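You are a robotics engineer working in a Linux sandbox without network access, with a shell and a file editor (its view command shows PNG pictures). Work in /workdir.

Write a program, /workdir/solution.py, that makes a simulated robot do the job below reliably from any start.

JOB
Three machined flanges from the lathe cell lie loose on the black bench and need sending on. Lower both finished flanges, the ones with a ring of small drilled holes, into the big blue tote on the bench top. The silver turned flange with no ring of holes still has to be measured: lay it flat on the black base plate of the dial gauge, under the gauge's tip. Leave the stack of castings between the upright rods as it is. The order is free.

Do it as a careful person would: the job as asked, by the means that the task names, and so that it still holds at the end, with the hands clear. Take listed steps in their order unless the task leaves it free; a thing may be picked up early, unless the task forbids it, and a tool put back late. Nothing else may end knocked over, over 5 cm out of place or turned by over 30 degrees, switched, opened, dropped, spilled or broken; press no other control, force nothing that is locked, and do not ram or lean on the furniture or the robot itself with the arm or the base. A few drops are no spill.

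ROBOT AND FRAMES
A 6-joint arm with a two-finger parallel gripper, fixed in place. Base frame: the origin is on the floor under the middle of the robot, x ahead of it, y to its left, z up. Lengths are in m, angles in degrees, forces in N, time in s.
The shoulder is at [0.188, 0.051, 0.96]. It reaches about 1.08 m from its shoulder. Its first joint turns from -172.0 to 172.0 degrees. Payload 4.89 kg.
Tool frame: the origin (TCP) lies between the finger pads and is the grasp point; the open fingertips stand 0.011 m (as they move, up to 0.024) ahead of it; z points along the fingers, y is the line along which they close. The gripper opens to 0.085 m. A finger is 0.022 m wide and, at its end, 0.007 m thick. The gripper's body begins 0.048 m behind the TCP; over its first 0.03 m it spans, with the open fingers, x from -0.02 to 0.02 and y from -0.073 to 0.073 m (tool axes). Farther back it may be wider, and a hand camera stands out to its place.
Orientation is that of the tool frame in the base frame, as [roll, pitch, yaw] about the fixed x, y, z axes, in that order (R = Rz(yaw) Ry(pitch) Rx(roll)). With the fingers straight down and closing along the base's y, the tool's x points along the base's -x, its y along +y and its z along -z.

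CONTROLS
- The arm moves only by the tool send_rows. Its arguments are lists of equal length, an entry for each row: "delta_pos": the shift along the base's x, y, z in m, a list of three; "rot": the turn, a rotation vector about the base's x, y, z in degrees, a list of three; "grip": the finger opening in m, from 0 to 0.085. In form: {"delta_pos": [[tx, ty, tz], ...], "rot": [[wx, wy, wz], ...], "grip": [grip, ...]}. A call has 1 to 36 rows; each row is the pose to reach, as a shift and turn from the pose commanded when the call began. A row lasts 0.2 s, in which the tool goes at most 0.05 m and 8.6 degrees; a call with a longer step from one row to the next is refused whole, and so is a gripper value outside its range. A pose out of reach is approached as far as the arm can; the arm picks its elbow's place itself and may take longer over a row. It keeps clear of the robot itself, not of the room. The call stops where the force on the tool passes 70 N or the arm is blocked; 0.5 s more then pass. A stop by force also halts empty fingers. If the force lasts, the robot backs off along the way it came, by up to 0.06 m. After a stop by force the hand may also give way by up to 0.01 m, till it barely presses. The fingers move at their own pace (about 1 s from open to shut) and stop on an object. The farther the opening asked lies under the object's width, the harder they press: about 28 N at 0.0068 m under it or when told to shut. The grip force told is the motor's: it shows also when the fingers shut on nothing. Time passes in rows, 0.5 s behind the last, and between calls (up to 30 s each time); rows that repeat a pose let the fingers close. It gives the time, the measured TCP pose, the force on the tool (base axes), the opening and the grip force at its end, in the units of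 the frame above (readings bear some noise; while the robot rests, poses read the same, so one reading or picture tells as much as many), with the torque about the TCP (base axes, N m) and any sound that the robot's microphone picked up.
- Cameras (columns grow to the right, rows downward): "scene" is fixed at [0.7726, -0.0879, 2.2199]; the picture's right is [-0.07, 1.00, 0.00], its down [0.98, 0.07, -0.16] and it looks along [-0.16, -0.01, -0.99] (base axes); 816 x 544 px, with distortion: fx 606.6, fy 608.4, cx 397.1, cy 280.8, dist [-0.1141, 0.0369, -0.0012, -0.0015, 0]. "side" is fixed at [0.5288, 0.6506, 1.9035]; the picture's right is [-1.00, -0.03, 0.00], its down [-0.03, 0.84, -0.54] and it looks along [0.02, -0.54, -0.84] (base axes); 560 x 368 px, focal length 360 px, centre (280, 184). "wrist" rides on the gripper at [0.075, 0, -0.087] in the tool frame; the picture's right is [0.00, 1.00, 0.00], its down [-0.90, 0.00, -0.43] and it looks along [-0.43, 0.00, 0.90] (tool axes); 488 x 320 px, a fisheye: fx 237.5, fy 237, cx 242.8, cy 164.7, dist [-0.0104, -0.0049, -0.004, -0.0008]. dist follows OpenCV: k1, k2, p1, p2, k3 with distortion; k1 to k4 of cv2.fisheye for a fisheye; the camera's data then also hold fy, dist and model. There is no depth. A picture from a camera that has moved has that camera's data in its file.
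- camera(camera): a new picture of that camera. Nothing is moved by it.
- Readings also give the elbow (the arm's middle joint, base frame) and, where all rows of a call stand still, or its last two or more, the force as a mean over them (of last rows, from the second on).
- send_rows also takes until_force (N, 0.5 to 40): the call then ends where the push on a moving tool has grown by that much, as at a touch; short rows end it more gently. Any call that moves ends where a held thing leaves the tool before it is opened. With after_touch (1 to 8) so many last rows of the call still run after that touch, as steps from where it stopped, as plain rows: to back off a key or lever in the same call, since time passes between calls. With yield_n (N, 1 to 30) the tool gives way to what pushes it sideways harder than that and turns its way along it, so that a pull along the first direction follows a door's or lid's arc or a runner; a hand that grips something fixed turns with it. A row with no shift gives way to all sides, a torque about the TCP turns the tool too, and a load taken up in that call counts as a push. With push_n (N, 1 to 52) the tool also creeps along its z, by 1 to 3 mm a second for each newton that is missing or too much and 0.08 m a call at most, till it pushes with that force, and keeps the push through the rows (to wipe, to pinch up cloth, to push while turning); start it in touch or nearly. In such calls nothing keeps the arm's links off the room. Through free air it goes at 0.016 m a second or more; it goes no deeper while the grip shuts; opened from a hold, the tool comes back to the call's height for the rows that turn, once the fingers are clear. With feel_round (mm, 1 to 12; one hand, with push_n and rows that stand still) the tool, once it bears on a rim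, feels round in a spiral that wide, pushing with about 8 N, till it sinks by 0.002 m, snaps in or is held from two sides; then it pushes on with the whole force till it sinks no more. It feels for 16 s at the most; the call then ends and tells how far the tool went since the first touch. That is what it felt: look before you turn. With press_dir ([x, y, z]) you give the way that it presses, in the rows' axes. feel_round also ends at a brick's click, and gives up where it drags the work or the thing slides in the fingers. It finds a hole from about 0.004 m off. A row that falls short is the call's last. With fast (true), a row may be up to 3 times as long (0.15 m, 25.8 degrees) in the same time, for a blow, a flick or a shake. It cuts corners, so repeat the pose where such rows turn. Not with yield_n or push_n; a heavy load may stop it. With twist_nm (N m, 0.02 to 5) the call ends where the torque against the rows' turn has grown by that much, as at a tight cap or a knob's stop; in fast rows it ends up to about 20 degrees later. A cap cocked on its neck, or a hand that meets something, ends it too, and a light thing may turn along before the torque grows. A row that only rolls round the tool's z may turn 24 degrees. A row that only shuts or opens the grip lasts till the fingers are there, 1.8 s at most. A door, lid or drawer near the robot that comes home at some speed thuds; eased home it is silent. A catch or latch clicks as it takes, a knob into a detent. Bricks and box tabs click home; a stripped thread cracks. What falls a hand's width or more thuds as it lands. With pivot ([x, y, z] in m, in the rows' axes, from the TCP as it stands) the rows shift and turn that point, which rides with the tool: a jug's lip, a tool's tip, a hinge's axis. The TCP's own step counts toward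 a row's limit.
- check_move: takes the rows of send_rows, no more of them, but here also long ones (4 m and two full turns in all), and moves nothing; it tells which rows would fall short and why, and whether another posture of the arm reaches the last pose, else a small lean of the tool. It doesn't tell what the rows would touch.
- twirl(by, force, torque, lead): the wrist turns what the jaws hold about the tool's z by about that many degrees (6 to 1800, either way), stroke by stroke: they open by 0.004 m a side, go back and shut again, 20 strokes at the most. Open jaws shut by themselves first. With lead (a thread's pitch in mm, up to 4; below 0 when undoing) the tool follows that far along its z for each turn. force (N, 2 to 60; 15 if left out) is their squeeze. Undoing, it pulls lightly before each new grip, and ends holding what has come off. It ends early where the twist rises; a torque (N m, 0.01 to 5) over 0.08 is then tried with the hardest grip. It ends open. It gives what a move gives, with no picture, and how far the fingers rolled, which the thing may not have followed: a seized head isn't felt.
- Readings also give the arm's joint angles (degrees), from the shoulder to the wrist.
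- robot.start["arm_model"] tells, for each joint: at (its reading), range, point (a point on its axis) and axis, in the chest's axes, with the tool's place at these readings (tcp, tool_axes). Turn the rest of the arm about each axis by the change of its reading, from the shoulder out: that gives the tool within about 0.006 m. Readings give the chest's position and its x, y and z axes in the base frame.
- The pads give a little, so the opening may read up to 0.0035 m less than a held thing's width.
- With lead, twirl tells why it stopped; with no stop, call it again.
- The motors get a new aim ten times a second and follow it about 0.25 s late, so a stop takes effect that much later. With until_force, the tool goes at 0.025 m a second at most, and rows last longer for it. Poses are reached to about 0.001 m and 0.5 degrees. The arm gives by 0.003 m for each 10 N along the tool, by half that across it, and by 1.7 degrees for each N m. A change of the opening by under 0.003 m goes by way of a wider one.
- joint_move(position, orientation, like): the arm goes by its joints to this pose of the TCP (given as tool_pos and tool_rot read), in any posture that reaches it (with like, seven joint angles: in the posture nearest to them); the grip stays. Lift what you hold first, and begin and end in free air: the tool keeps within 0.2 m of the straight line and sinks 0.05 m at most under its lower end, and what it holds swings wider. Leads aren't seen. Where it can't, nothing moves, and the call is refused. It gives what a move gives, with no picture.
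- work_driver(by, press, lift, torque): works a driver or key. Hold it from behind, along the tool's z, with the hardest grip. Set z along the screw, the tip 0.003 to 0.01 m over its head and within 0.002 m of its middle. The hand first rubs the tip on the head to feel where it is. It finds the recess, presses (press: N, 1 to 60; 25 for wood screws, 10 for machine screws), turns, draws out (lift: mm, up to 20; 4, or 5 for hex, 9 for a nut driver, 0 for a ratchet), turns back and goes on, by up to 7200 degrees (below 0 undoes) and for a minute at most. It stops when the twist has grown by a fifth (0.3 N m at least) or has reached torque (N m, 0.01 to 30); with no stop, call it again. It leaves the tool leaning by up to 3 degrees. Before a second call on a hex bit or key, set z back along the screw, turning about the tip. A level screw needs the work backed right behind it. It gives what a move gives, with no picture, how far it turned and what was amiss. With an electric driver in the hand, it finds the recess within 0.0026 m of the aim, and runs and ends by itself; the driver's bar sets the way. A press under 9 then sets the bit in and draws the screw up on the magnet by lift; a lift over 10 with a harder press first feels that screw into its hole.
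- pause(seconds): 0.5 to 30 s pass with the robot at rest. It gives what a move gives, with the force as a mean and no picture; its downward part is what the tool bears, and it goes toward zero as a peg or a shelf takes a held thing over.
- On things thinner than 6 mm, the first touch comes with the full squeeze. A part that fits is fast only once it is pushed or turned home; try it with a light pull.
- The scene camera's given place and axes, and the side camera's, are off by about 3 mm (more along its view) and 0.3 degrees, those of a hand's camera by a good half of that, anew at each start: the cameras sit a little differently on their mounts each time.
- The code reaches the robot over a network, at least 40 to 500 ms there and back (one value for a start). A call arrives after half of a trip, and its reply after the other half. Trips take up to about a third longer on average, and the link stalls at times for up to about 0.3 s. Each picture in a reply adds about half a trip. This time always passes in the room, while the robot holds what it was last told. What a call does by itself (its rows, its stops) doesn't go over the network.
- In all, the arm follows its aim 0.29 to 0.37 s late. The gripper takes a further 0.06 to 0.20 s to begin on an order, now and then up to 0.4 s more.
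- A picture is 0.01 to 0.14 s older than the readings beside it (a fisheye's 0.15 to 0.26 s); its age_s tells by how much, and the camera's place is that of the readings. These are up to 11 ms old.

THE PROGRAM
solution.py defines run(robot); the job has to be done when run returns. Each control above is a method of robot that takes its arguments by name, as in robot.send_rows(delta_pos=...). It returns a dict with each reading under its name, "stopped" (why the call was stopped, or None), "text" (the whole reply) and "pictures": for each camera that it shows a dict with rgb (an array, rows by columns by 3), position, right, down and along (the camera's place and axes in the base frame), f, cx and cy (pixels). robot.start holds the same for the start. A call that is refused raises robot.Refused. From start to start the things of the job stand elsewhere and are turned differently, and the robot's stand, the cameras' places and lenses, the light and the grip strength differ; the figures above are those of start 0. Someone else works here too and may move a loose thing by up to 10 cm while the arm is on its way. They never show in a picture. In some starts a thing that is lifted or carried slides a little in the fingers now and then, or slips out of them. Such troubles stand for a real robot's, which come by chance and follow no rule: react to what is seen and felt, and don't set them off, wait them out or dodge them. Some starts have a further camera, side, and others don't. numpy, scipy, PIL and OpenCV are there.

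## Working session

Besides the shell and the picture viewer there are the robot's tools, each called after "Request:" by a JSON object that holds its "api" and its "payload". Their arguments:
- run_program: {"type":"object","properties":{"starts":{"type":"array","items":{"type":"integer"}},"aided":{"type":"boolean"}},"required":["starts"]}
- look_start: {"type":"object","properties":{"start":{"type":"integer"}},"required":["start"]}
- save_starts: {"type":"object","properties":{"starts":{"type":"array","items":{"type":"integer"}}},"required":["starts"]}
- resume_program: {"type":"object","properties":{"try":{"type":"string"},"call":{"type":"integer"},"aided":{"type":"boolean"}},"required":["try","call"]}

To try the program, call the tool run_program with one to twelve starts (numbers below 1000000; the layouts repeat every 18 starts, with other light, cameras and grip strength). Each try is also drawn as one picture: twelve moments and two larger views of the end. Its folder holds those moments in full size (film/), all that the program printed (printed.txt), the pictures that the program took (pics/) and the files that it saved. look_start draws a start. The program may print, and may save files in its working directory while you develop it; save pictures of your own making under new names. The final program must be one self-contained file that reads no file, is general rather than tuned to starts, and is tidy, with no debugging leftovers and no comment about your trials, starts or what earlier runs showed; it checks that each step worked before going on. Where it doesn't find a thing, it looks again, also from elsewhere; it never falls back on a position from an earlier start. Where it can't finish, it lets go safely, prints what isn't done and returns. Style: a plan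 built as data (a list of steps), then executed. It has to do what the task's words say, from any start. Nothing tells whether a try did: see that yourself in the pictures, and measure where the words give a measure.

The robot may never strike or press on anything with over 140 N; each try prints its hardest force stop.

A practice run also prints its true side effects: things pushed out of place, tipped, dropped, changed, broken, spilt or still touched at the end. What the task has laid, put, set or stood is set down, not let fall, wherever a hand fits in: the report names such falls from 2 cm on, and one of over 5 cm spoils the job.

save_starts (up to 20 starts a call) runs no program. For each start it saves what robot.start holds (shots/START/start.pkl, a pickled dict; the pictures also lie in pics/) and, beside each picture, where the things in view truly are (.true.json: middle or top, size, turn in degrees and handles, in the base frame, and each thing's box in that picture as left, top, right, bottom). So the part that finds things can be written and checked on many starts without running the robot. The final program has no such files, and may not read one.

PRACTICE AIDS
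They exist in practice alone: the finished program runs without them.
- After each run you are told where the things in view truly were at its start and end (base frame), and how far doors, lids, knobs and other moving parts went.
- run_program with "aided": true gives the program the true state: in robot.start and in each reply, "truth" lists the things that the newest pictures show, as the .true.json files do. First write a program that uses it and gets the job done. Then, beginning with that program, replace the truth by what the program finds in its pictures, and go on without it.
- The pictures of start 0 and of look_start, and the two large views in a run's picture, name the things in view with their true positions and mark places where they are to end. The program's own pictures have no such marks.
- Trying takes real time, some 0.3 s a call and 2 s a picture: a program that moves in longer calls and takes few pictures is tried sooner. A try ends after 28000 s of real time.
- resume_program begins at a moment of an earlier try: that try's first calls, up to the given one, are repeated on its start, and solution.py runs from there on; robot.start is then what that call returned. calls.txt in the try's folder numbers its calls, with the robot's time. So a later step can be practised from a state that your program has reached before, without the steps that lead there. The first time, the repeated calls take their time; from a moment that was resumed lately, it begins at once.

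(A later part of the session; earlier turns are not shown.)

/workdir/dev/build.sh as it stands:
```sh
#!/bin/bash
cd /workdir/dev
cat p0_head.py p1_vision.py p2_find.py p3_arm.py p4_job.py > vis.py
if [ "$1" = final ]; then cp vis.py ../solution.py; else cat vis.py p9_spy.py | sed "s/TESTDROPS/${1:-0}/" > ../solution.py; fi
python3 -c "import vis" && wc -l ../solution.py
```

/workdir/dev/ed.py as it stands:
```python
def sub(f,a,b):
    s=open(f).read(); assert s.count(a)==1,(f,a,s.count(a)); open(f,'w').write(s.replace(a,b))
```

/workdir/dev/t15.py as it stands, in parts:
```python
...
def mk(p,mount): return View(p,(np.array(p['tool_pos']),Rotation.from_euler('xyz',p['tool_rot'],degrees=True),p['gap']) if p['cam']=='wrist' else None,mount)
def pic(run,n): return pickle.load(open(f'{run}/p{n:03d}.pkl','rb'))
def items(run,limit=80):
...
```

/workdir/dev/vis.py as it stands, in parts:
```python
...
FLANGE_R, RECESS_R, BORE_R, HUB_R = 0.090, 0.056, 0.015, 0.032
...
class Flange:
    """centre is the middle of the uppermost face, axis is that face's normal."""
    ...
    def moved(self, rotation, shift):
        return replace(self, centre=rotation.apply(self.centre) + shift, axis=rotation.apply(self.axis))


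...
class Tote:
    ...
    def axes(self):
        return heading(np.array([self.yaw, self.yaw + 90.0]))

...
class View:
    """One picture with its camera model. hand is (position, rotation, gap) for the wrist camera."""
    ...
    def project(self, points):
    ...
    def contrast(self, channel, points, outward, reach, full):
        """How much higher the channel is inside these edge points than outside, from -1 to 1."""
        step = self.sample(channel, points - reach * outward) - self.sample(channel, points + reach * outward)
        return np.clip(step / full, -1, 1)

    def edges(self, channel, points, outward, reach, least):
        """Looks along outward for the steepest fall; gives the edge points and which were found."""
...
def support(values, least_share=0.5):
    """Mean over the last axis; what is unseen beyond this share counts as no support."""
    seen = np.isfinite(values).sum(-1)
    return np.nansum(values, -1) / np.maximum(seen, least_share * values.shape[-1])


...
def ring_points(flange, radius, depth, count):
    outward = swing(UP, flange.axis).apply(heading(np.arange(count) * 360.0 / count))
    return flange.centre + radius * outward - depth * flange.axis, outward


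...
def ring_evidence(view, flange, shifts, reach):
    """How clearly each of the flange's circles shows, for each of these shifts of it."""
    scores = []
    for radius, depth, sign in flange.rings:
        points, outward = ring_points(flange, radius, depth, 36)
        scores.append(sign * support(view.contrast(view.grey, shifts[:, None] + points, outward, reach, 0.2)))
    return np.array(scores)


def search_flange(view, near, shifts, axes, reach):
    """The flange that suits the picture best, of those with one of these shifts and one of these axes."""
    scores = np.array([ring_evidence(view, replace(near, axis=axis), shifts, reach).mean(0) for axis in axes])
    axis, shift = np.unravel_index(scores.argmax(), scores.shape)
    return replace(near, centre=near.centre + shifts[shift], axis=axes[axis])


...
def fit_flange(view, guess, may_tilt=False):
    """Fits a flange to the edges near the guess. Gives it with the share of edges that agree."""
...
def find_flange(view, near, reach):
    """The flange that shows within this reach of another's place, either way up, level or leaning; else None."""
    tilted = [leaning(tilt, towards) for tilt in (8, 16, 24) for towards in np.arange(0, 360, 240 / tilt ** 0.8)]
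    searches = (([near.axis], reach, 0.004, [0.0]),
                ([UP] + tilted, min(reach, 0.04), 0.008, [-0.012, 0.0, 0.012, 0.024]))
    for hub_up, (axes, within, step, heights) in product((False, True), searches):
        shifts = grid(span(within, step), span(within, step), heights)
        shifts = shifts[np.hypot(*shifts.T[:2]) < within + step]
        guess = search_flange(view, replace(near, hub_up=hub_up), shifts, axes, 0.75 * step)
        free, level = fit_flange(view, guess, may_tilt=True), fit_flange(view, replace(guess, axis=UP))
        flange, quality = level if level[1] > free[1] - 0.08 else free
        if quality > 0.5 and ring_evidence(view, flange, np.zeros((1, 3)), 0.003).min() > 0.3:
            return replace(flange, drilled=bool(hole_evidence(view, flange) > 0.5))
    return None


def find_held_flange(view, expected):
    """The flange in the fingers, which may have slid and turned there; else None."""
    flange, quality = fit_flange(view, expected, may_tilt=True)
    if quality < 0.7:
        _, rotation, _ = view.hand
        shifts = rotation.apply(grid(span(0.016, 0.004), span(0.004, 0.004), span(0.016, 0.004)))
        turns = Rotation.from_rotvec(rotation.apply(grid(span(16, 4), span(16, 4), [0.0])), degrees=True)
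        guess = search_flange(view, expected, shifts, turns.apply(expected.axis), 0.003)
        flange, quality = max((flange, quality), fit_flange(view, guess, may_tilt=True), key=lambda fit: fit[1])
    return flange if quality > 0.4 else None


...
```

```bash
cd /workdir/dev; cat p3_arm.py p9_spy.py p8_scen.py; cat t15.py
```

```text
# ------------------------------------------------------------------ the arm

SHOULDER = np.array([0.06, 0.0, 0.96])          # on the axis of the first joint
ARM_OFFSET, ARM_REACH, WRIST_LINK, HAND_LENGTH = 0.133, 0.810, 0.100, 0.242
WRIST_TURN = 160.0
OPEN, SHUT = 0.085, 0.0
CRUISE_Z = TOTE_RIM_Z + 0.06
MARGIN = 0.02

# Balls that enclose the fingers, the hand and its camera: x, y, z in the tool frame, and radius.
HAND_BALLS = np.array(
    [(0.0, s * y, z, r) for s in (-1, 1)
     for y, z, r in ((0.046, 0.0, 0.012), (0.052, -0.035, 0.022), (0.050, -0.065, 0.027))]
    + [(0.0, 0.0, -0.10, 0.05), (0.0, 0.0, -0.16, 0.05), (0.0, 0.0, -0.24, 0.07), (0.08, 0.0, -0.095, 0.035)])


@dataclass
class Pose:
    """The TCP, the hand's turn about the vertical, and the direction from the fingers to the wrist.

    At yaw 0 the fingers close along y and the camera is on the robot's side of the hand.
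    """
    position: np.ndarray
    yaw: float
    up: np.ndarray = field(default_factory=UP.copy)

    @cached_property
    def rotation(self):
        return swing(UP, self.up) * Rotation.from_euler("xyz", [180, 0, 180 + self.yaw], degrees=True)

    @property
    def first_joint(self):
        wrist = self.position + HAND_LENGTH * self.up - SHOULDER
        return bearing(wrist) - np.degrees(np.arcsin(min(1.0, ARM_OFFSET / np.hypot(*wrist[:2]))))

    @property
    def in_reach(self):
        sideways = heading(self.first_joint + 90.0)
        forwards = np.cross(sideways, self.up)
        forearm_end = (self.position + HAND_LENGTH * self.up - ARM_OFFSET * sideways
                       - WRIST_LINK * forwards / np.linalg.norm(forwards))
        return np.linalg.norm(forearm_end - SHOULDER) < ARM_REACH

    @property
    def lowest(self):
        """The height of the lowest corner of the open fingertips."""
        return self.position[2] + self.rotation.apply(grid((-0.011, 0.011), (-0.05, 0.05), (0.011,)))[:, 2].min()

    def shifted(self, shift):
        return Pose(self.position + shift, self.yaw, self.up)

    def backed(self, distance):
        return self.shifted(distance * self.up)

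    def drawn_in(self, good=lambda pose: True):
        """The nearest pose towards the robot that is in reach and good."""
        inwards = heading(bearing(SHOULDER - self.position))
        options = (self.shifted(distance * inwards) for distance in np.arange(0.0, 0.35, 0.005))
        return next((pose for pose in options if pose.in_reach and good(pose)), self)

    def blend(self, other, share):
        up = self.up + share * (other.up - self.up)
        return Pose(self.position + share * (other.position - self.position),
                    self.yaw + share * (other.yaw - self.yaw), up / np.linalg.norm(up))

    def steps_to(self, other, step, turn=8.0):
        angle = abs(other.yaw - self.yaw) + np.degrees(np.linalg.norm(other.up - self.up))
        return max(np.linalg.norm(other.position - self.position) / step, angle / turn, 1e-6)

    def line_to(self, other, step):
        count = int(np.ceil(self.steps_to(other, step)))
        return [self.blend(other, (k + 1) / count) for k in range(count)]


def pose_holding(hold, flange, yaw):
    """The pose in which a flange that sits in the tool frame as hold lies as flange."""
    up = swing(Pose(np.zeros(3), yaw).rotation.apply(hold.axis), flange.axis).apply(UP)
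    return Pose(flange.centre - Pose(np.zeros(3), yaw, up).rotation.apply(hold.centre), yaw, up)


def yaws_at(point):
    """The hand's turns that the last joint allows about here."""
    return Pose(point, 0.0).first_joint + span(WRIST_TURN, 10.0)


class Arm:
    """The robot's controls in terms of absolute poses."""

    def __init__(self, robot):
        self.robot = robot
        self.readings = dict(robot.start)
        self.fixed_cameras = ["scene"] + ["side"] * ("side" in robot.start["pictures"])
        self.grip = OPEN
        self.mount = None

    def _call(self, control, **arguments):
        try:
            reply = control(**arguments)
        except self.robot.Refused as refusal:
            raise Setback(f"a call was refused: {refusal}") from refusal
        self.readings.update(reply)
        return reply

    @property
    def pose(self):
        rotation = Rotation.from_euler("xyz", self.readings["tool_rot"], degrees=True)
        up = rotation.apply(-UP)
        yaw = bearing((swing(up, UP) * rotation).apply([-1.0, 0.0, 0.0]))
        wound = self.readings["joint angles"][0] - self.readings["joint angles"][-1]
        return Pose(np.array(self.readings["tool_pos"]), wound + (yaw - wound + 180) % 360 - 180, up)

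    @property
    def gap(self):
        return self.readings["finger_gap"]

    @property
    def holding(self):
        return self.grip == SHUT and self.gap > 0.005

    def look(self, camera="wrist"):
        picture = self._call(self.robot.camera, camera=camera)["pictures"][camera]
        if camera != "wrist":
            return View(picture)
        pose = self.pose
        return View(picture, (pose.position, pose.rotation, self.gap), self.mount)

    def settle(self):
        """Lets the fingers come to rest."""
        self._call(self.robot.pause, seconds=1.0)

    def set_fingers(self, grip):
        self.grip = grip
        still = [[0.0, 0.0, 0.0]] * 2
        self._call(self.robot.send_rows, delta_pos=still, rot=still, grip=[grip] * 2)

    def move(self, *path, step=0.04, **options):
        """Goes through the poses, starting and ending gently. Tells if it was stopped on the way."""
        path = [self.pose, *path]
        marks = np.cumsum([0.0] + [a.steps_to(b, step) for a, b in zip(path, path[1:])])
        calls = int(np.ceil(marks[-1] / 30))
        pace = np.r_[0.3, 0.65, np.ones(int(marks[-1] / calls)), 0.65, 0.3, 0.1, 0.0]
        for call in range(calls):
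            places = np.interp((call + np.cumsum(pace) / pace.sum()) * marks[-1] / calls, marks, range(len(path)))
            legs = np.minimum(places.astype(int), len(path) - 2)
            rows = [path[leg].blend(path[leg + 1], place - leg) for leg, place in zip(legs, places)]
            start, held = self.pose, self.holding
            reply = self._call(
                self.robot.send_rows, grip=[self.grip] * len(rows),
                delta_pos=[(row.position - start.position).tolist() for row in rows],
                rot=[(row.rotation * start.rotation.inv()).as_rotvec(degrees=True).tolist() for row in rows],
                **options)
            if held and not self.holding:
                raise Setback("the flange slipped out of the fingers")
            if reply["stopped"] and options:
                return True
            if reply["stopped"] or np.linalg.norm(self.pose.position - rows[-1].position) > 0.015:
                raise Setback(f"a move fell short: {reply['stopped'] or 'out of reach'}")
        return False

    def feel_towards(self, pose, step=0.005):
        """Moves slowly and stops at a light touch. Tells if there was one."""
        return self.move(pose, step=step, until_force=4.0)


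# ------------------------------------------------------------------ keeping clear

@dataclass
class Bench:
    """What is known to stand on the bench."""
    tote: Tote = None
    gauge: Gauge = None
    stack: np.ndarray = None
    flanges: list = field(default_factory=list)

    def obstacles(self, points, tall_only, ignoring):
        """Each upright obstacle as the level distances of the points from it, and its height."""
        if self.stack is not None:
            yield level_distance(points, self.stack) - STACK_R, np.inf
        if self.gauge:
            yield self.gauge.off_column(points), np.inf
        if tall_only:
            return
        if self.gauge:
            yield self.gauge.off_plate(points), PLATE_Z
        if self.tote:
            yield np.maximum(self.tote.outside(points), -self.tote.outside(points, TOTE_INNER_HALF)), TOTE_RIM_Z
        for flange in self.flanges:
            if flange is not ignoring:
                yield level_distance(points, flange.centre) - FLANGE_R, flange.top

    def clearance(self, pose, hold=None, tall_only=False, ignoring=None):
        """The least distance of the hand, and the flange that it holds, from the obstacles."""
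        points, radii = HAND_BALLS[:, :3], HAND_BALLS[:, 3]
        if hold:
            points = np.concatenate([points, ring_points(hold, FLANGE_R, hold.disc_depth + DISC_H, 48)[0],
                                     ring_points(hold, HUB_R, FLANGE_H, 12)[0]])
            radii = np.pad(radii, (0, len(points) - len(radii)))
        points = pose.rotation.apply(points) + pose.position
        least = np.inf
        for beside, top in self.obstacles(points, tall_only, ignoring):
            above = points[:, 2] - top
            apart = np.where((beside > 0) & (above > 0), np.hypot(beside, above), np.maximum(beside, above))
            least = min(least, (apart - radii).min())
        return least

    def route(self, start, goal, hold=None):
        """The lowest clear way, as three legs: up, across (bowed away from tall things) and down."""
        ends = [(end.position, self.clearance(end, hold) - 0.004) for end in (start, goal)]

        def clear(pose):
            wanted = min(MARGIN, *(room + 0.1 * level_distance(pose.position, end) for end, room in ends))
            return self.clearance(pose, hold) >= wanted

        def roomy(pose):
            return self.clearance(pose, hold, tall_only=True) > 1.5 * MARGIN

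        lowest = max(start.position[2], goal.position[2])
        for z in sorted({max(lowest, z) for z in (lowest, BENCH_Z + 0.13, CRUISE_Z, CRUISE_Z + 0.1)}):
            first, last = (end.shifted((z - end.position[2]) * UP).drawn_in() for end in (start, goal))
            across = [pose.drawn_in(roomy) for pose in [first] + first.line_to(last, 0.04)] + [last]
            corners = [start, first, *across, goal]
            if all(clear(pose) for a, b in zip(corners, corners[1:]) for pose in a.line_to(b, 0.015)):
                return [first], across, [goal]
        raise Setback("there is no clear way")


# ==== development only
import pickle as _pk, sys as _sys, time as _time, traceback as _tb
_log = open('log.txt', 'w', buffering=1)
def _f(x):
    if isinstance(x, Flange): return f"F({np.round(x.centre*1e3,1).tolist()} t{x.tilt:.1f}{' D' if x.drilled else ''}{' U' if x.hub_up else ''})"
    if isinstance(x, Tote): return f"T({np.round(x.centre[:2]*1e3,1).tolist()} {x.yaw:.1f})"
    if isinstance(x, Gauge): return f"G({np.round(x.seat[:2]*1e3,1).tolist()} {x.yaw:.1f})"
    if isinstance(x, (tuple, list)): return '(' + ', '.join(_f(y) for y in x) + ')'
    if isinstance(x, np.ndarray): return str(np.round(x, 4).tolist())
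    if isinstance(x, (float, np.floating)): return f'{x:.3f}'
    return str(x)
def _where():
    return '>'.join([f.name for f in _tb.extract_stack() if f.name in vars(Job)])
class _Spy:
    def __init__(s, r): s.r = r; s.start = r.start; s.Refused = r.Refused; s.n = 0; s.k = 0; s.last = dict(r.start)
    def pause(s, **kw):
        l = s.r.pause(**kw); s.k += 1; s.last.update(l); return l
    def send_rows(s, **kw):
        w = _where(); n = len(kw['grip'])
        if _DROPS[0] and ('carry_to' in w or 'bring_over' in w or 'slide_under' in w) and kw['grip'][0] == SHUT and s.last['finger_gap'] > 0.03 and _rng.random() < ((0.7 if 'gauge' in w else 0.45) if n > 11 and 'travel' in w else 0.06):
            _DROPS[0] -= 1; k = int(_rng.integers(1, max(2, n - 3)))
            kw = {key: v[:k + 4] for key, v in kw.items() if isinstance(v, list)}; kw['grip'] = [SHUT] * k + [OPEN] * (len(kw['grip']) - k)
            z = [[0, 0, 0]]
            if 'carry_to_gauge' in w and s.last['tool_pos'][2] < 1.0 and _HIGH:
                s.r.send_rows(delta_pos=[[0, 0, 0.03 * i] for i in range(1, 6)], rot=z * 5, grip=[SHUT] * 5); s.k += 1
            l = s.r.send_rows(**kw)
            l = s.r.send_rows(delta_pos=z * 3, rot=z * 3, grip=[OPEN] * 3); l = s.r.send_rows(delta_pos=z, rot=z, grip=[SHUT]); s.k += 2
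            print('TEST DROP', w, [round(x * 1e3) for x in l['tool_pos']], file=_log); l['stopped'] = 'test drop'; l['text'] = ''
        else:
            l = s.r.send_rows(**kw)
        s.k += 1
        aim = np.array(s.last['tool_pos']) + kw['delta_pos'][-1]; s.last.update(l)
        print(f"#{s.k} {l['time']:.1f} {_where()} n{len(kw['grip'])}{'g' if 'until_force' in kw else ''} {l['tool_pos']} {l['tool_rot']} e{np.round((l['tool_pos']-aim)*1e3,1).tolist()} F{l['ft_force']} gap {l['finger_gap']} {l['grasp_force']} {(l['stopped'] or '')[:70]}{' REACH' if 'out of reach' in l['text'] else ''}", *[x for x in l['text'].split('\n') if 'sound' in x or 'heard' in x], file=_log)
        return l
    def camera(s, camera):
        l = s.r.camera(camera=camera); s.n += 1; s.k += 1; s.last.update(l)
        _pk.dump(dict(l['pictures'][camera], truth=l.get('truth'), tool_pos=s.last['tool_pos'], tool_rot=s.last['tool_rot'], gap=s.last['finger_gap'], cam=camera), open(f'p{s.n:03d}.pkl', 'wb'))
        print(f"#{s.k} pic {s.n} {camera} {_where()}", [(t['name'][:3], t.get('centre'), t.get('tilt')) for t in l.get('truth') or [] if t['name'][:3] in ('dri', 'tur', 'fin')] or '', file=_log)
        return l
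def _wrap(owner, name, show=_f):
    fn = owner[name] if isinstance(owner, dict) else getattr(owner, name)
    def w(*a, **k):
        t = _time.process_time(); r = fn(*a, **k)
        print(f'    {name} -> {show(r)} [{_time.process_time()-t:.1f}s]', file=_log); return r
    owner.__setitem__(name, w) if isinstance(owner, dict) else setattr(owner, name, w)
for _n in ('spot_stack', 'spot_dial', 'spot_tote', 'fit_tote', 'fit_gauge', 'calibrate_mount', 'fit_flange', 'hole_evidence'): _wrap(globals(), _n)
_wrap(Job, 'likely_places', lambda r: np.round(r, 2).tolist())
for _n in ('choose_grasp', 'choose_tote_spot', 'waiting'): _wrap(Job, _n)
_mh = Job.measure_hold
def _mh2(self):
    v = _mh(self); print('    hold', np.round(self.hold.centre*1e3, 1).tolist(), np.round(np.degrees(self.hold.axis[:2]), 1).tolist(), file=_log); return v
Job.measure_hold = _mh2
_init = Setback.__init__
def _sb(self, *a): print('SETBACK', *a, file=_log); _init(self, *a)
Setback.__init__ = _sb
_run = run
_DROPS = [TESTDROPS]; _HIGH = False
def run(robot):
    global _rng
    _rng = np.random.default_rng(int(np.asarray(next(iter(robot.start['pictures'].values()))['rgb']).sum()) if robot.start.get('pictures') else 1)
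    _run(_Spy(robot))

# ==== development only: staged mishaps
def _side(job, out):
    t = job.bench.tote
    ways = [(s * t.axes[k], TOTE_HALF[k]) for k in (0, 1) for s in (1, -1)]
    w, h = min(ways, key=lambda wh: wh[0][1])
    return t.centre + (h + out) * w
def _put(job, flange, drop):
    yaw = job.arm.pose.yaw
    job.travel(pose_holding(job.hold, flange.raised(0.03), yaw))
    job.measure_hold()
    if drop:
        job.arm.move(pose_holding(job.hold, flange.raised(0.01), yaw)); job.arm.set_fingers(OPEN); job.arm.settle()
    else:
        job.ease_to(flange.raised(0.006), yaw); job.arm.feel_towards(pose_holding(job.hold, flange.raised(-0.006), yaw), 0.002)
    job.withdraw(); print('TEST DROP staged', file=_log)
    raise Setback('staged')
_ct, _cg, _st = Job.carry_to_tote, Job.carry_to_gauge, dict(rim=0, flip=0)
def _ct2(self):
    if not _st['rim']:
        _st['rim'] = 1; _put(self, lying_on(_side(self, -0.007)), False)
    _ct(self)
def _cg2(self):
    if not self.hold.hub_up and _st['flip'] < 6:
        _st['flip'] += 1; _put(self, lying_on(_side(self, 0.02 + 0.01 * _st['flip'])), True)
    _cg(self)
Job.carry_to_tote, Job.carry_to_gauge = _ct2, _cg2
# regression of flange fits against what was logged
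import re,glob,pickle,time,sys,numpy as np
from vis import *
def mk(p,mount): return View(p,(np.array(p['tool_pos']),Rotation.from_euler('xyz',p['tool_rot'],degrees=True),p['gap']) if p['cam']=='wrist' else None,mount)
def pic(run,n): return pickle.load(open(f'{run}/p{n:03d}.pkl','rb'))
def items(run,limit=80):
    mount=None;cur=None
    for l in open(run+'/log.txt'):
        if 'calibrate_mount ->' in l and 'None' not in l: mount=np.array(eval(l.split('-> ')[1].split('] [')[0]+']'))
        m=re.match(r'#\d+ pic (\d+) (\w+) (\S+)',l)
        if m:
            if cur and cur['fits']: yield cur
            if int(m[1])>limit: return
            cur=dict(n=int(m[1]),where=m[3],fits=[],mount=mount,holes=None)
        m=re.match(r'\s+fit_flange -> \(F\((\[.*?\]) t([\d.]+).*\), ([\d.]+)\)',l)
        if m and cur: cur['fits'].append((np.array(eval(m[1]))/1e3,float(m[2]),float(m[3])))
        m=re.match(r'\s+hold (\[.*?\]) (\[.*?\])',l)
        if m and cur: cur['hold']=(np.array(eval(m[1]))/1e3,np.radians(eval(m[2])))
    if cur and cur['fits']: yield cur
if __name__=='__main__':
  st={}
  for run in sorted(glob.glob(sys.argv[1])):
    for it in items(run):
        if it['mount'] is None: continue
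        v=mk(pic(run,it['n']),it['mount']); c,t,q=it['fits'][-1]
        if 'hold' in it:
            h,a=it['hold']; e=Flange(h,np.array([*a,-np.sqrt(1-a@a)])).moved(v.hand[1],v.hand[0])
            f,q2=fit_flange(v,e,True); k='hold'
        elif 'reach_into' in it['where']: f,q2=fit_flange(v,Flange(c)); k='reach'
        else:
            f,q2=fit_flange(v,Flange(c)); k=it['where'].split('>')[1 if 'survey' in it['where'] else 0]
            if q<0.5: continue
            g=find_flange(v,Flange(c+[0.01,0.01,0]),0.04)
            if g: st.setdefault('ev',[]).append(ring_evidence(v,g,np.zeros((1,3)),0.003)[:,0])
            if not g or g.hub_up or np.linalg.norm(g.centre-c)>0.003: print(run[-8:],it['n'],k,q,g)
        st.setdefault(k,[]).append((q,q2))
        if q2<q-0.1: print(run[-8:],it['n'],k,q,round(q2,2))
  for k,v in st.items(): v=np.array(v); print(k,len(v),np.percentile(v[:,0],[0,5,50]).round(2),np.percentile(v[:,1],[0,5,50]).round(2))
```

```bash
cd /workdir/runs/015_start237; ls | head -20; cat printed.txt | head -30; cut -c1-220 log.txt | tail -90
```

```text
calls.txt
film
film.png
log.txt
p001.pkl
p002.pkl
p003.pkl
p004.pkl
p005.pkl
p006.pkl
p007.pkl
p008.pkl
p009.pkl
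p010.pkl
p011.pkl
p012.pkl
p013.pkl
p014.pkl
p015.pkl
p016.pkl
Could not carry a drilled flange into the tote: the flange is not properly in the fingers.
Could not lift the plain flange: the flange slipped out of the fingers.
Could not grip the plain flange: the flange is no longer where it lay.
Could not grip the plain flange: the flange is no longer where it lay.
Could not grip the plain flange: the flange is no longer where it lay.
Not done: the plain flange is not under the gauge.
    fit_flange -> (F([586.2, -621.4, 882.6] t0.0), 0.894) [0.0s]
    fit_flange -> (F([586.4, -621.6, 874.8] t3.0 U), 0.604) [0.0s]
    fit_flange -> (F([585.9, -621.3, 875.7] t0.0 U), 0.587) [0.0s]
    fit_flange -> (F([585.8, -621.4, 876.4] t14.3 U), 0.552) [0.0s]
    fit_flange -> (F([585.9, -621.3, 875.7] t0.0 U), 0.591) [0.0s]
SETBACK the flange is no longer where it lay
#185 474.7 let_go_safely>withdraw n10 [0.5438, -0.645, 1.0384] [-179.8, 0.4, 121.0] e[0.4, 1.0, 0.7] F[0.8, 0.2, -0.7] gap 0.0852 0.0 
#186 477.6 survey>look_from>travel n11 [0.4919, -0.5767, 1.2499] [-179.8, 0.4, 121.0] e[-0.9, 0.3, -0.1] F[-0.1, 0.4, 0.1] gap 0.0852 0.0 
#187 483.6 survey>look_from>travel n26 [0.5012, 0.2487, 1.2503] [179.9, 14.7, 179.8] e[1.2, -1.3, 0.3] F[0.4, 0.0, 0.4] gap 0.0852 0.1 
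#188 pic 75 wrist survey>look_from 
#189 487.4 survey>look_from>travel n14 [0.4993, -0.0985, 1.2509] [-180.0, 15.1, 179.9] e[-0.7, 1.5, 0.6] F[-0.7, -0.1, 0.9] gap 0.0852 0.0 
#190 pic 76 wrist survey>look_from 
#191 491.2 survey>look_from>travel n14 [0.4996, -0.451, 1.2498] [-180.0, 15.1, 179.9] e[-0.4, -1.0, -1.1] F[-0.3, 0.7, 0.4] gap 0.0852 0.1 
#192 pic 77 wrist survey>look_from 
#193 pic 78 scene survey 
#194 pic 79 side survey 
    spot_tote -> (0.572, T([695.0, 295.0] 42.0)) [0.8s]
#195 498.3 survey>measure_tote>look_from>travel n25 [0.6761, 0.3179, 1.2512] [179.8, -0.2, 132.0] e[1.2, 0.6, 1.2] F[0.0, -0.6, 0.3] gap 0.0852 0.2 
#196 pic 80 wrist survey>measure_tote>look_from 
    fit_tote -> (T([699.4, 300.8] 41.1), 0.833) [0.0s]
#197 502.9 survey>measure_gauge>look_from>travel n18 [0.7956, -0.1524, 1.2504] [-179.8, 12.1, -179.0] e[-0.6, 1.0, -0.8] F[1.2, -0.3, 0.6] gap 0.0852 0.1 
#198 505.4 survey>measure_gauge>look_from>travel n9 [0.7959, -0.154, 1.118] [-179.9, 12.0, -179.0] e[-0.3, -0.6, -1.0] F[0.1, 0.8, 0.1] gap 0.0852 0.1 
#199 pic 81 wrist survey>measure_gauge>look_from 
    likely_places -> [[0.58, -0.62, 0.88], [0.61, 0.27, 0.88], [0.79, 0.33, 0.88], [0.59, -0.62, 0.92], [0.61, 0.25, 0.92], [0.8, 0.35, 0.92], [0.79, 0.31, 0.92], [0.35, -0.18, 0.92], [0.8, 0.22, 1.05], [0.65, 0.17, 1.05
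#200 526.1 survey>find_flanges>look_at>look_from>travel n18 [0.5606, -0.6001, 1.1189] [180.0, 0.1, 130.8] e[0.1, -0.9, 0.9] F[-0.2, -0.4, -0.6] gap 0.0852 0.0 
#201 528.0 survey>find_flanges>look_at>look_from>travel n6 [0.5609, -0.5997, 1.09] [-180.0, 0.1, 130.3] e[0.4, -0.5, 0.0] F[0.1, -0.8, -0.7] gap 0.0852 0.1 
#202 pic 82 wrist survey>find_flanges>look_at>look_from 
    fit_flange -> (F([585.4, -620.6, 883.6] t0.5), 0.904) [0.0s]
    fit_flange -> (F([585.3, -620.6, 883.2] t0.0), 0.904) [0.0s]
    hole_evidence -> 0.009 [0.0s]
#203 534.6 survey>find_flanges>look_at>look_from>travel n28 [0.6327, 0.2896, 1.0904] [180.0, 0.0, 34.0] e[-0.2, 0.9, 0.4] F[-0.2, 0.2, 0.9] gap 0.0852 0.0 
#204 pic 83 wrist survey>find_flanges>look_at>look_from 
    fit_flange -> (F([609.4, 272.6, 885.4] t1.0), 0.996) [0.0s]
    fit_flange -> (F([609.3, 272.8, 885.7] t0.0), 0.996) [0.0s]
    hole_evidence -> 1.000 [0.0s]
#205 540.8 survey>find_flanges>look_at>look_from>travel n26 [0.7595, 0.3229, 1.0899] [-179.9, -0.3, -165.5] e[0.5, 0.6, -0.5] F[-0.4, 1.2, -0.7] gap 0.0852 0.0 
#206 pic 84 wrist survey>find_flanges>look_at>look_from 
    fit_flange -> (F([788.3, 330.4, 885.6] t0.6), 0.988) [0.0s]
    fit_flange -> (F([788.2, 330.4, 885.2] t0.0), 0.988) [0.0s]
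    hole_evidence -> 1.000 [0.0s]
    waiting -> (F([585.3, -620.6, 883.2] t0.0)) [0.0s]
    choose_grasp -> (F([0.0, 49.7, -15.0] t180.0), -59.167) [0.3s]
#207 548.1 grip>travel n30 [0.5416, -0.6465, 1.0895] [179.5, 0.0, 121.2] e[-1.1, -0.4, -0.4] F[1.3, -0.2, -0.3] gap 0.0852 0.1 
#208 550.4 grip>travel n8 [0.5436, -0.6467, 0.9792] [180.0, 0.2, 120.7] e[0.9, -0.6, 1.0] F[0.5, 0.0, -0.1] gap 0.0852 0.0 
#209 pic 85 wrist grip 
    fit_flange -> (F([586.7, -621.2, 882.9] t0.5), 0.899) [0.0s]
    fit_flange -> (F([586.6, -621.3, 882.5] t0.0), 0.889) [0.0s]
    fit_flange -> (F([586.7, -621.2, 882.9] t0.5), 0.899) [0.0s]
    fit_flange -> (F([586.6, -621.3, 882.5] t0.0), 0.889) [0.0s]
    fit_flange -> (F([586.8, -621.4, 874.7] t3.7 U), 0.604) [0.0s]
    fit_flange -> (F([586.2, -621.1, 875.8] t0.0 U), 0.587) [0.0s]
    fit_flange -> (F([586.3, -621.1, 876.2] t13.9 U), 0.533) [0.1s]
    fit_flange -> (F([586.2, -621.1, 875.8] t0.0 U), 0.587) [0.0s]
SETBACK the flange is no longer where it lay
#211 555.9 let_go_safely>withdraw n10 [0.5437, -0.6471, 1.0384] [180.0, 0.2, 120.7] e[0.2, -0.6, -0.8] F[0.5, 0.5, 0.5] gap 0.0852 0.0 
#212 558.8 survey>look_from>travel n11 [0.491, -0.5786, 1.2501] [-179.8, 0.2, 120.7] e[-1.8, 0.4, 0.1] F[-0.2, 0.2, 0.8] gap 0.0852 0.0 
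#213 564.7 survey>look_from>travel n26 [0.5003, 0.25, 1.249] [-180.0, 15.0, 179.9] e[0.3, 0.0, -1.0] F[-0.5, 0.0, 0.2] gap 0.0852 0.1 
#214 pic 86 wrist survey>look_from 
#215 568.5 survey>look_from>travel n14 [0.5013, -0.1001, 1.2502] [-180.0, 15.0, 179.9] e[1.3, -0.1, 0.2] F[0.1, 0.4, 0.0] gap 0.0852 0.1 
#216 pic 87 wrist survey>look_from 
#217 572.2 survey>look_from>travel n14 [0.5, -0.4511, 1.2508] [-180.0, 15.0, 179.9] e[0.0, -1.1, 0.6] F[-0.8, 0.0, 0.0] gap 0.0852 0.0 
#218 pic 88 wrist survey>look_from 
#219 pic 89 scene survey 
#220 pic 90 side survey 
    spot_tote -> (0.574, T([695.0, 295.0] 42.0)) [0.8s]
#221 579.5 survey>measure_tote>look_from>travel n25 [0.6748, 0.3203, 1.2502] [179.8, 0.1, 132.1] e[-0.1, 3.0, -0.6] F[0.1, -0.1, 0.4] gap 0.0852 0.0 
#222 581.6 survey>measure_tote>look_from>travel n6 [0.6745, 0.316, 1.2503] [-179.7, 0.1, 132.1] e[-0.4, -1.3, 0.3] F[0.7, -0.1, 0.4] gap 0.0852 0.0 
#223 pic 91 wrist survey>measure_tote>look_from 
    fit_tote -> (T([699.8, 300.7] 41.1), 0.833) [0.0s]
#224 586.2 survey>measure_gauge>look_from>travel n18 [0.7959, -0.1541, 1.2509] [179.7, 11.6, -179.2] e[-0.3, -0.7, 0.6] F[-1.1, 0.2, -0.3] gap 0.0852 0.0 
#225 588.8 survey>measure_gauge>look_from>travel n9 [0.7965, -0.1528, 1.1182] [-179.6, 12.1, -178.6] e[0.3, 0.6, -0.8] F[0.9, 0.7, 0.8] gap 0.0852 0.1 
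#226 pic 92 wrist survey>measure_gauge>look_from 
    likely_places -> [[0.58, -0.62, 0.88], [0.61, 0.27, 0.88], [0.79, 0.33, 0.88], [0.59, -0.62, 0.92], [0.61, 0.25, 0.92], [0.8, 0.35, 0.92], [0.79, 0.31, 0.92], [0.35, -0.18, 0.92], [0.8, 0.22, 1.05], [0.65, 0.17, 1.05
#227 607.2 survey>find_flanges>look_at>look_from>travel n18 [0.5612, -0.5985, 1.1187] [179.7, 0.3, 130.4] e[0.7, 0.7, 0.5] F[0.0, -0.2, 0.5] gap 0.0852 0.1 
#228 609.2 survey>find_flanges>look_at>look_from>travel n6 [0.5599, -0.6004, 1.0911] [-179.7, -0.2, 130.4] e[-0.6, -1.2, 1.1] F[0.4, -0.3, -0.2] gap 0.0852 0.0 
#229 pic 93 wrist survey>find_flanges>look_at>look_from 
    fit_flange -> (F([585.5, -620.6, 883.5] t0.4), 0.900) [0.0s]
    fit_flange -> (F([585.4, -620.7, 883.2] t0.0), 0.900) [0.0s]
    hole_evidence -> 0.011 [0.0s]
#230 615.9 survey>find_flanges>look_at>look_from>travel n28 [0.6319, 0.2896, 1.0907] [179.7, -0.2, 33.9] e[-1.0, 0.9, -0.4] F[-0.4, -0.2, -0.4] gap 0.0852 0.1 
#231 pic 94 wrist survey>find_flanges>look_at>look_from 
    fit_flange -> (F([609.3, 272.9, 885.1] t1.0), 1.000) [0.0s]
    fit_flange -> (F([609.1, 273.1, 885.3] t0.0), 1.000) [0.0s]
    hole_evidence -> 1.000 [0.0s]
#232 622.0 survey>find_flanges>look_at>look_from>travel n26 [0.76, 0.3223, 1.0899] [-179.8, 0.2, -165.6] e[1.0, -0.0, -0.8] F[-0.3, 0.4, -0.1] gap 0.0852 0.1 
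#233 pic 95 wrist survey>find_flanges>look_at>look_from 
    fit_flange -> (F([788.4, 330.2, 885.5] t0.6), 0.983) [0.0s]
    fit_flange -> (F([788.4, 330.2, 885.0] t0.0), 0.983) [0.0s]
    hole_evidence -> 1.000 [0.0s]
    waiting -> () [0.0s]
```

```bash
cd /workdir/dev; grep -n "not properly" -B14 ../runs/015_start237/log.txt | cut -c1-200; cat > t20.py <<'E'
from t15 import *
run='/workdir/runs/015_start237'
its={it['n']:it for it in items(run,200)}
ims=[]
for n in (82,85):
    it=its[n]; p=pic(run,n); v=mk(p,it['mount'])
    f,q=fit_flange(v,Flange(np.array([0.586,-0.621,0.882])))
    print(n,q,[ring_evidence(v,f,np.zeros((1,3)),r)[:,0].round(2) for r in (0.001,0.0015,0.002,0.003,0.004)])
    ims.append(cv2.resize(np.asarray(p['rgb']),None,fx=1.6,fy=1.6))
cv2.imwrite('/workdir/dev/m.png',np.hstack(ims)[...,::-1])
E
python3 t20.py
```

```text
63-#34 91.8 grip>reach_into n12g [0.6664, -0.0993, 0.8667] [180.0, -0.3, 133.5] e[0.1, 1.1, -0.8] F[0.4, 0.5, 0.6] gap 0.0852 0.0 
64-#35 pic 15 wrist grip>reach_into 
65-    fit_flange -> (F([630.9, -134.6, 883.1] t0.0 D), 0.805) [0.0s]
66-#36 94.1 grip n2 [0.6661, -0.0992, 0.867] [-179.9, -0.2, 133.5] e[-0.3, 0.1, 0.3] F[-0.7, -1.5, 1.5] gap 0.0779 33.4 
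67-#37 96.6 lift n8 [0.6663, -0.0995, 0.922] [179.9, -0.4, 133.5] e[0.2, -0.3, 0.0] F[0.1, 0.1, -5.6] gap 0.0779 34.0 
68-#38 pic 16 wrist lift>measure_hold 
69-    fit_flange -> (F([631.3, -135.3, 937.5] t0.5 D), 0.778) [0.0s]
70-    hold [-1.8, -50.0, -15.6] [-0.0, -0.2]
71-    choose_tote_spot -> (F([658.2, 215.6, 886.0] t0.0), -42.257) [0.3s]
72-#39 100.0 carry_to_tote>travel n10 [0.6668, -0.0981, 1.0877] [179.9, -0.4, 133.5] e[0.5, 1.4, -1.5] F[-0.3, -0.2, -6.4] gap 0.0779 33.6 
73-#40 104.0 carry_to_tote>travel n16 [0.7102, 0.2946, 1.0902] [180.0, 0.0, 137.7] e[-1.0, -1.7, 1.0] F[-0.1, -0.5, -6.1] gap 0.0779 33.3 
74-#41 pic 17 wrist carry_to_tote>measure_hold 
75-    fit_flange -> (F([677.8, 256.1, 1104.1] t1.0 D), 0.353) [0.0s]
76-    fit_flange -> (F([677.3, 257.6, 1115.1] t12.0 D), 0.342) [0.1s]
77:SETBACK the flange is not properly in the fingers
82 0.9041666666666667 [array([0.73, 0.84]), array([0.71, 0.9 ]), array([0.68, 0.94]), array([0.58, 0.96]), array([0.47, 0.98])]
85 0.8894009216589862 [array([0.64, 0.97]), array([0.58, 0.98]), array([0.46, 0.99]), array([0.28, 0.99]), array([0.26, 0.99])]
```

View /workdir/dev/m.png

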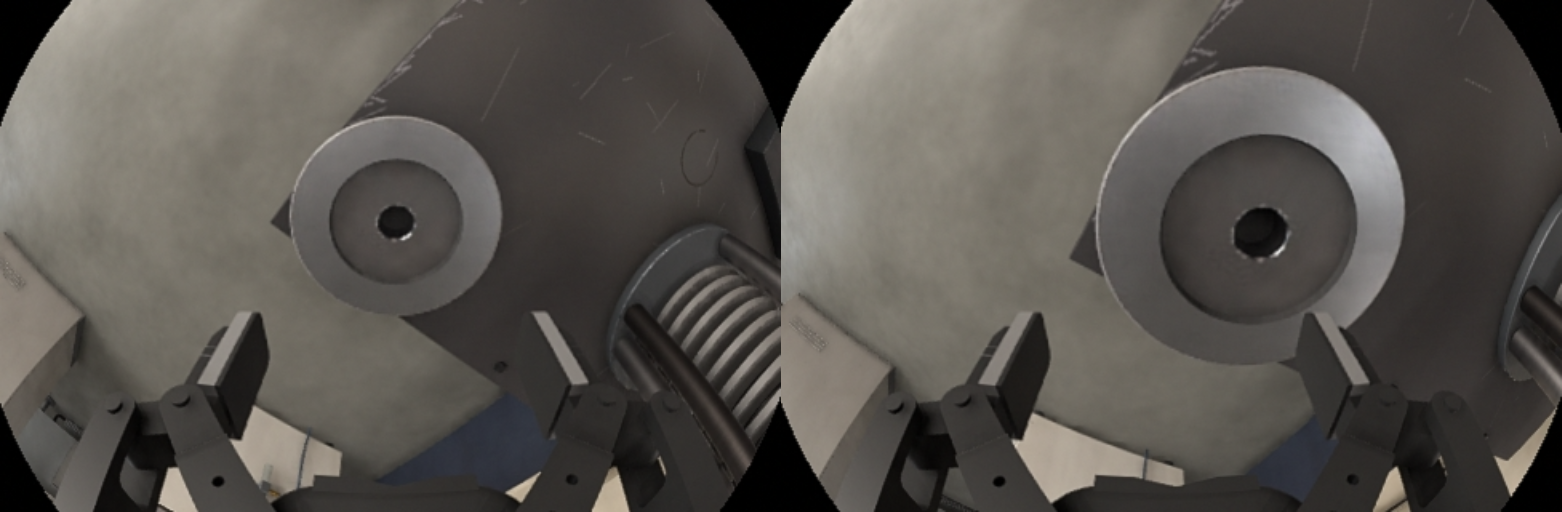

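```bash
cd /workdir/dev; cat > t21.py <<'E'
from t15 import *
run='/workdir/runs/015_start237'
ims=[]
for n in (16,17):
    p=pic(run,n)
    ims.append(cv2.resize(np.asarray(p['rgb']),None,fx=1.6,fy=1.6))
cv2.imwrite('/workdir/dev/m.png',np.hstack(ims)[...,::-1])
E
python3 t21.py; ls ../runs | wc -l; du -sh ../runs
```

```text
66
4.2G	../runs
```

View /workdir/dev/m.png

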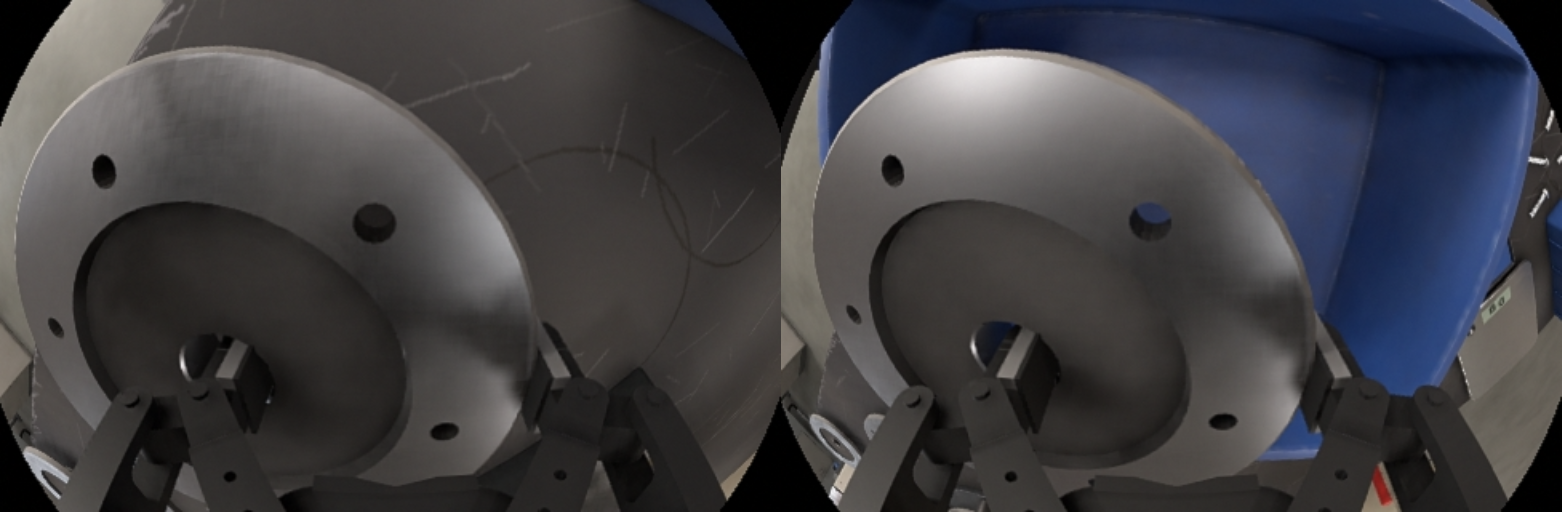

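```bash
cd /workdir/dev; cat > t21.py <<'E'
from t15 import *
run='/workdir/runs/015_start237'
its={it['n']:it for it in items(run,200)}
ims=[]
h,a=its[16]['hold']
for n in (16,17):
    p=pic(run,n); v=mk(p,its[n]['mount'])
    e=Flange(h,np.array([*a,-np.sqrt(1-a@a)])).moved(v.hand[1],v.hand[0])
    f,q=fit_flange(v,e,True); print(q)
    im=cv2.resize(np.asarray(p['rgb']),None,fx=1.6,fy=1.6)
    for radius,depth,sign in f.rings:
        pts,out=ring_points(f,radius,depth,120)
        hits,found,seen=v.edges(v.grey,pts,sign*out,0.002,0.04)
        print(found.sum(),seen.sum())
        for P,H,F_,S in zip(v.project(pts),v.project(hits),found,seen):
            cv2.circle(im,tuple(((P+.5)*1.6).astype(int)),1,(255,255,0) if S else (0,0,0),-1)
            if F_: cv2.circle(im,tuple(((H+.5)*1.6).astype(int)),2,(255,0,0),1)
    ims.append(im)
cv2.imwrite('/workdir/dev/m.png',np.hstack(ims)[...,::-1])
E
python3 t21.py
```

```text
0.7777777777777778
49 61
72 74
0.676056338028169
48 62
72 80
```

View /workdir/dev/m.png

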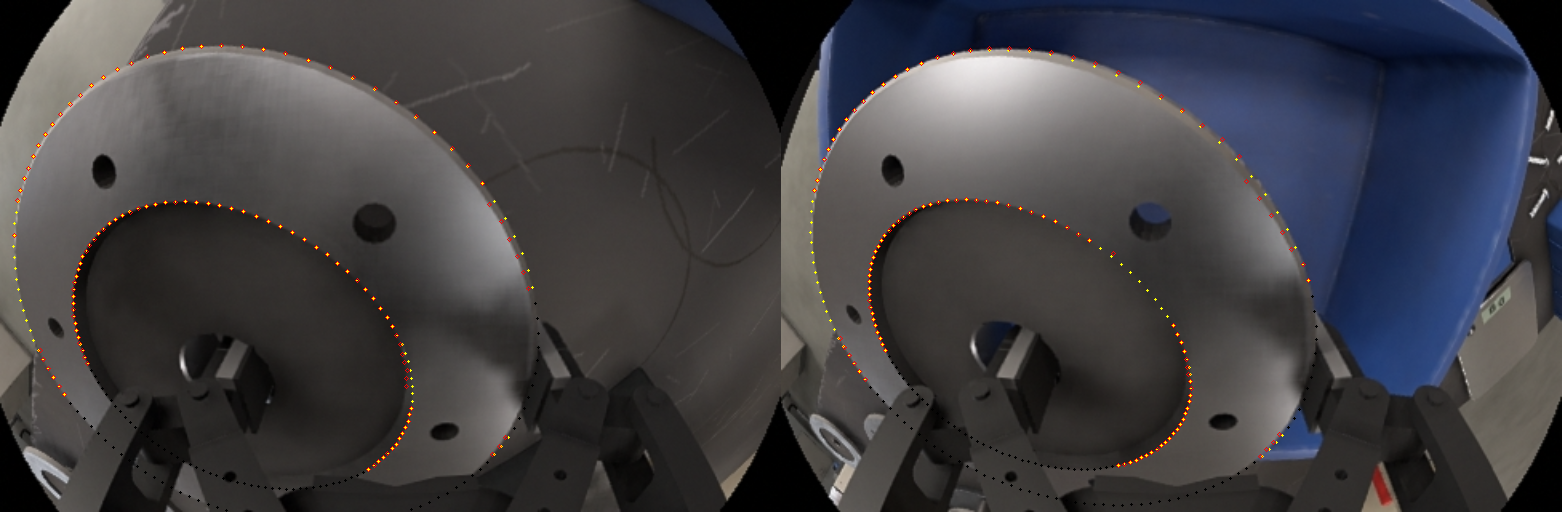

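```bash
cd /workdir/dev; cat > t22.py <<'E'
from t15 import *
run='/workdir/runs/015_start237'
its={it['n']:it for it in items(run,200)}
h,a=its[16]['hold']
rng=np.random.default_rng(0)
p=pic(run,17); v=mk(p,its[17]['mount'])
for k in range(14):
    a2=a+rng.normal(0,0.002,2)
    e=Flange(h+rng.normal(0,0.0001,3),np.array([*a2,-np.sqrt(1-a2@a2)])).moved(v.hand[1],v.hand[0])
    f,q=fit_flange(v,e,True); print(round(q,2),(f.centre*1e3).round(1),round(f.tilt,1), (e.centre*1e3).round(1))
E
python3 t22.py
```

```text
0.35 [ 677.8  256.1 1104. ] 1.0 [ 677.8  256.5 1105.9]
0.68 [ 678.2  256.2 1098.9] 5.4 [ 677.8  256.4 1105.9]
0.68 [ 678.2  256.2 1098.9] 5.4 [ 678.   256.2 1105.9]
0.69 [ 678.2  256.2 1098.9] 5.4 [ 677.9  256.4 1105.7]
0.68 [ 678.2  256.2 1098.9] 5.4 [ 678.   256.4 1105.7]
0.68 [ 678.2  256.2 1098.9] 5.4 [ 677.9  256.3 1105.8]
0.68 [ 678.2  256.2 1098.9] 5.4 [ 677.9  256.4 1105.8]
0.68 [ 678.2  256.2 1098.9] 5.4 [ 677.9  256.5 1105.7]
0.68 [ 678.2  256.2 1098.9] 5.4 [ 677.8  256.6 1105.8]
0.35 [ 677.8  256.1 1104. ] 1.0 [ 677.9  256.7 1105.7]
0.69 [ 678.2  256.2 1098.9] 5.5 [ 677.9  256.5 1105.9]
0.68 [ 678.2  256.2 1098.9] 5.4 [ 677.7  256.4 1105.9]
0.68 [ 678.2  256.2 1098.9] 5.4 [ 677.7  256.5 1105.8]
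0.68 [ 678.2  256.2 1098.9] 5.4 [ 677.8  256.5 1106. ]
```

```bash
cd /workdir/dev; mkdir -p bak2; cp p*.py bak2/; cp vis.py vis_old.py; cat ed.py; python3 - <<'E'
from ed import sub
sub('p1_vision.py','''        scores.append(sign * support(view.contrast(view.grey, shifts[:, None] + points, outward, reach, 0.2)))
    return np.array(scores)
''','''        step = sign * view.contrast(view.grey, shifts[:, None] + points, outward, reach, 0.2)
        on_any_ground = np.maximum(step, -0.7 * step)       # the room's floor is lighter than a flange
        scores.append(support(on_any_ground if radius == FLANGE_R else step))
    return np.array(scores)
''')
sub('p1_vision.py','''def search_flange(view, near, shifts, axes, reach):
    """The flange that suits the picture best, of those with one of these shifts and one of these axes."""
    scores = np.array([ring_evidence(view, replace(near, axis=axis), shifts, reach).mean(0) for axis in axes])
    axis, shift = np.unravel_index(scores.argmax(), scores.shape)
    return replace(near, centre=near.centre + shifts[shift], axis=axes[axis])
''','''def search_flange(view, near, shifts, axes, reach):
    """For each of these axes, the flange with the shift that suits the picture best; the best of them first."""
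    scores = np.array([ring_evidence(view, replace(near, axis=axis), shifts, reach).mean(0) for axis in axes])
    return [replace(near, centre=near.centre + shifts[scores[k].argmax()], axis=axes[k])
            for k in np.argsort(-scores.max(1))]
''')
sub('p1_vision.py','''axes, 0.75 * step)
''','''axes, 0.75 * step)[0]
''')
sub('p1_vision.py','''        guess = search_flange(view, expected, shifts, turns.apply(expected.axis), 0.003)
        flange, quality = max((flange, quality), fit_flange(view, guess, may_tilt=True), key=lambda fit: fit[1])
''','''        guesses = search_flange(view, expected, shifts, turns.apply(expected.axis), 0.003)[:8]
        fits = [(flange, quality)] + [fit_flange(view, guess, may_tilt=True) for guess in guesses]
        flange, quality = max(fits, key=lambda fit: fit[1])
''')
E
./build.sh 0
cat > t23.py <<'E'
import sys,glob,re,pickle,numpy as np,time
from multiprocessing import Pool
import vis as N, vis_old as O
from t15 import items,pic,Rotation
def mk(M,p,mount): return M.View(p,(np.array(p['tool_pos']),Rotation.from_euler('xyz',p['tool_rot'],degrees=True),p['gap']),mount)
def d(f): return None if f is None else ((f.centre*1e3).round(0).tolist(),round(f.tilt),'D'*f.drilled+'U'*f.hub_up)
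def job(run):
    out=[];rng=np.random.default_rng(1);prev=None;n=[0,0]
    for it in items(run,120):
        if it['mount'] is None: continue
        w=it['where']
        try: p=pic(run,it['n'])
        except Exception: continue
        if 'measure_hold' in w:
            if 'lift' in w or prev is None: prev=it.get('hold'); continue
            h,a=prev; r=[]
            for M in (O,N):
                v=mk(M,p,it['mount']); e=M.Flange(h,np.array([*a,-np.sqrt(1-a@a)])).moved(v.hand[1],v.hand[0])
                f=M.find_held_flange(v,e); r.append((f,M.fit_flange(v,f,True)[1] if f else 0))
            prev=it.get('hold',prev); n[0]+=1
            if (r[0][0] is None)!=(r[1][0] is None) or (r[0][0] and np.linalg.norm(r[0][0].centre-r[1][0].centre)>0.001): out.append((run[-12:],it['n'],'hold',d(r[0][0]),round(r[0][1],2),d(r[1][0]),round(r[1][1],2)))
        elif w in('grip','release') or 'find_flanges' in w:
            c=it['fits'][0][0]+np.r_[rng.uniform(-0.012,0.012,2),0]; n[1]+=1
            r=[M.find_flange(mk(M,p,it['mount']),M.Flange(c),0.12 if w=='grip' else 0.04) for M in (O,N)]
            if (r[0] is None)!=(r[1] is None) or (r[0] and (np.linalg.norm(r[0].centre-r[1].centre)>0.002 or d(r[0])[2]!=d(r[1])[2])): out.append((run[-12:],it['n'],w[:20],d(r[0]),d(r[1])))
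    return out,n
if __name__=='__main__':
    runs=sorted(r for g in sys.argv[1:] for r in glob.glob(g) if glob.glob(r+'/p001.pkl'))
    tot=np.zeros(2)
    with Pool(4) as P:
        for o,n in P.imap(job,runs):
            tot+=n
            for x in o: print(*x,flush=True)
    print(tot)
E
nproc; ls ../runs | tr '\n' ' '; export OMP_NUM_THREADS=1; time timeout 560 python3 t23.py '/workdir/runs/00[89]_*' '/workdir/runs/01*'
```

```text
def sub(f,a,b):
    s=open(f).read(); assert s.count(a)==1,(f,a,s.count(a)); open(f,'w').write(s.replace(a,b))
1322 ../solution.py
2
002_start0 003_start0 004_start0 005_start0 006_start1 006_start10 006_start11 006_start12 006_start14 006_start16 006_start2 006_start3 006_start4 006_start5 006_start6 006_start9 007_start0 007_start2 007_start3 007_start6 008_start101 008_start102 008_start103 008_start104 008_start105 008_start106 008_start107 008_start109 008_start112 008_start113 008_start115 008_start116 009_start108 009_start110 009_start111 009_start114 009_start117 009_start118 009_start130 009_start131 009_start133 009_start134 009_start139 009_start141 010_start134 011_start200 011_start201 011_start202 011_start203 011_start204 011_start205 012_start206 012_start207 012_start208 012_start209 012_start210 012_start211 012_start212 012_start213 013_start218 013_start222 014_start216 014_start219 014_start221 015_start221 015_start237 012_start210 38 survey>find_flanges> None ([498.0, -343.0, 882.0], 1, 'D')
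012_start213 40 survey>find_flanges> ([685.0, -611.0, 896.0], 4, '') ([686.0, -617.0, 882.0], 1, '')
014_start221 92 survey>find_flanges> None ([1109.0, 259.0, 885.0], 0, 'U')
015_start237 63 grip None ([586.0, -621.0, 883.0], 0, '')
015_start237 74 grip None ([586.0, -621.0, 883.0], 0, '')
015_start237 85 grip None ([587.0, -621.0, 882.0], 0, '')
[559. 962.]
real	3m41.671s
user	6m34.433s
sys	0m35.672s
```

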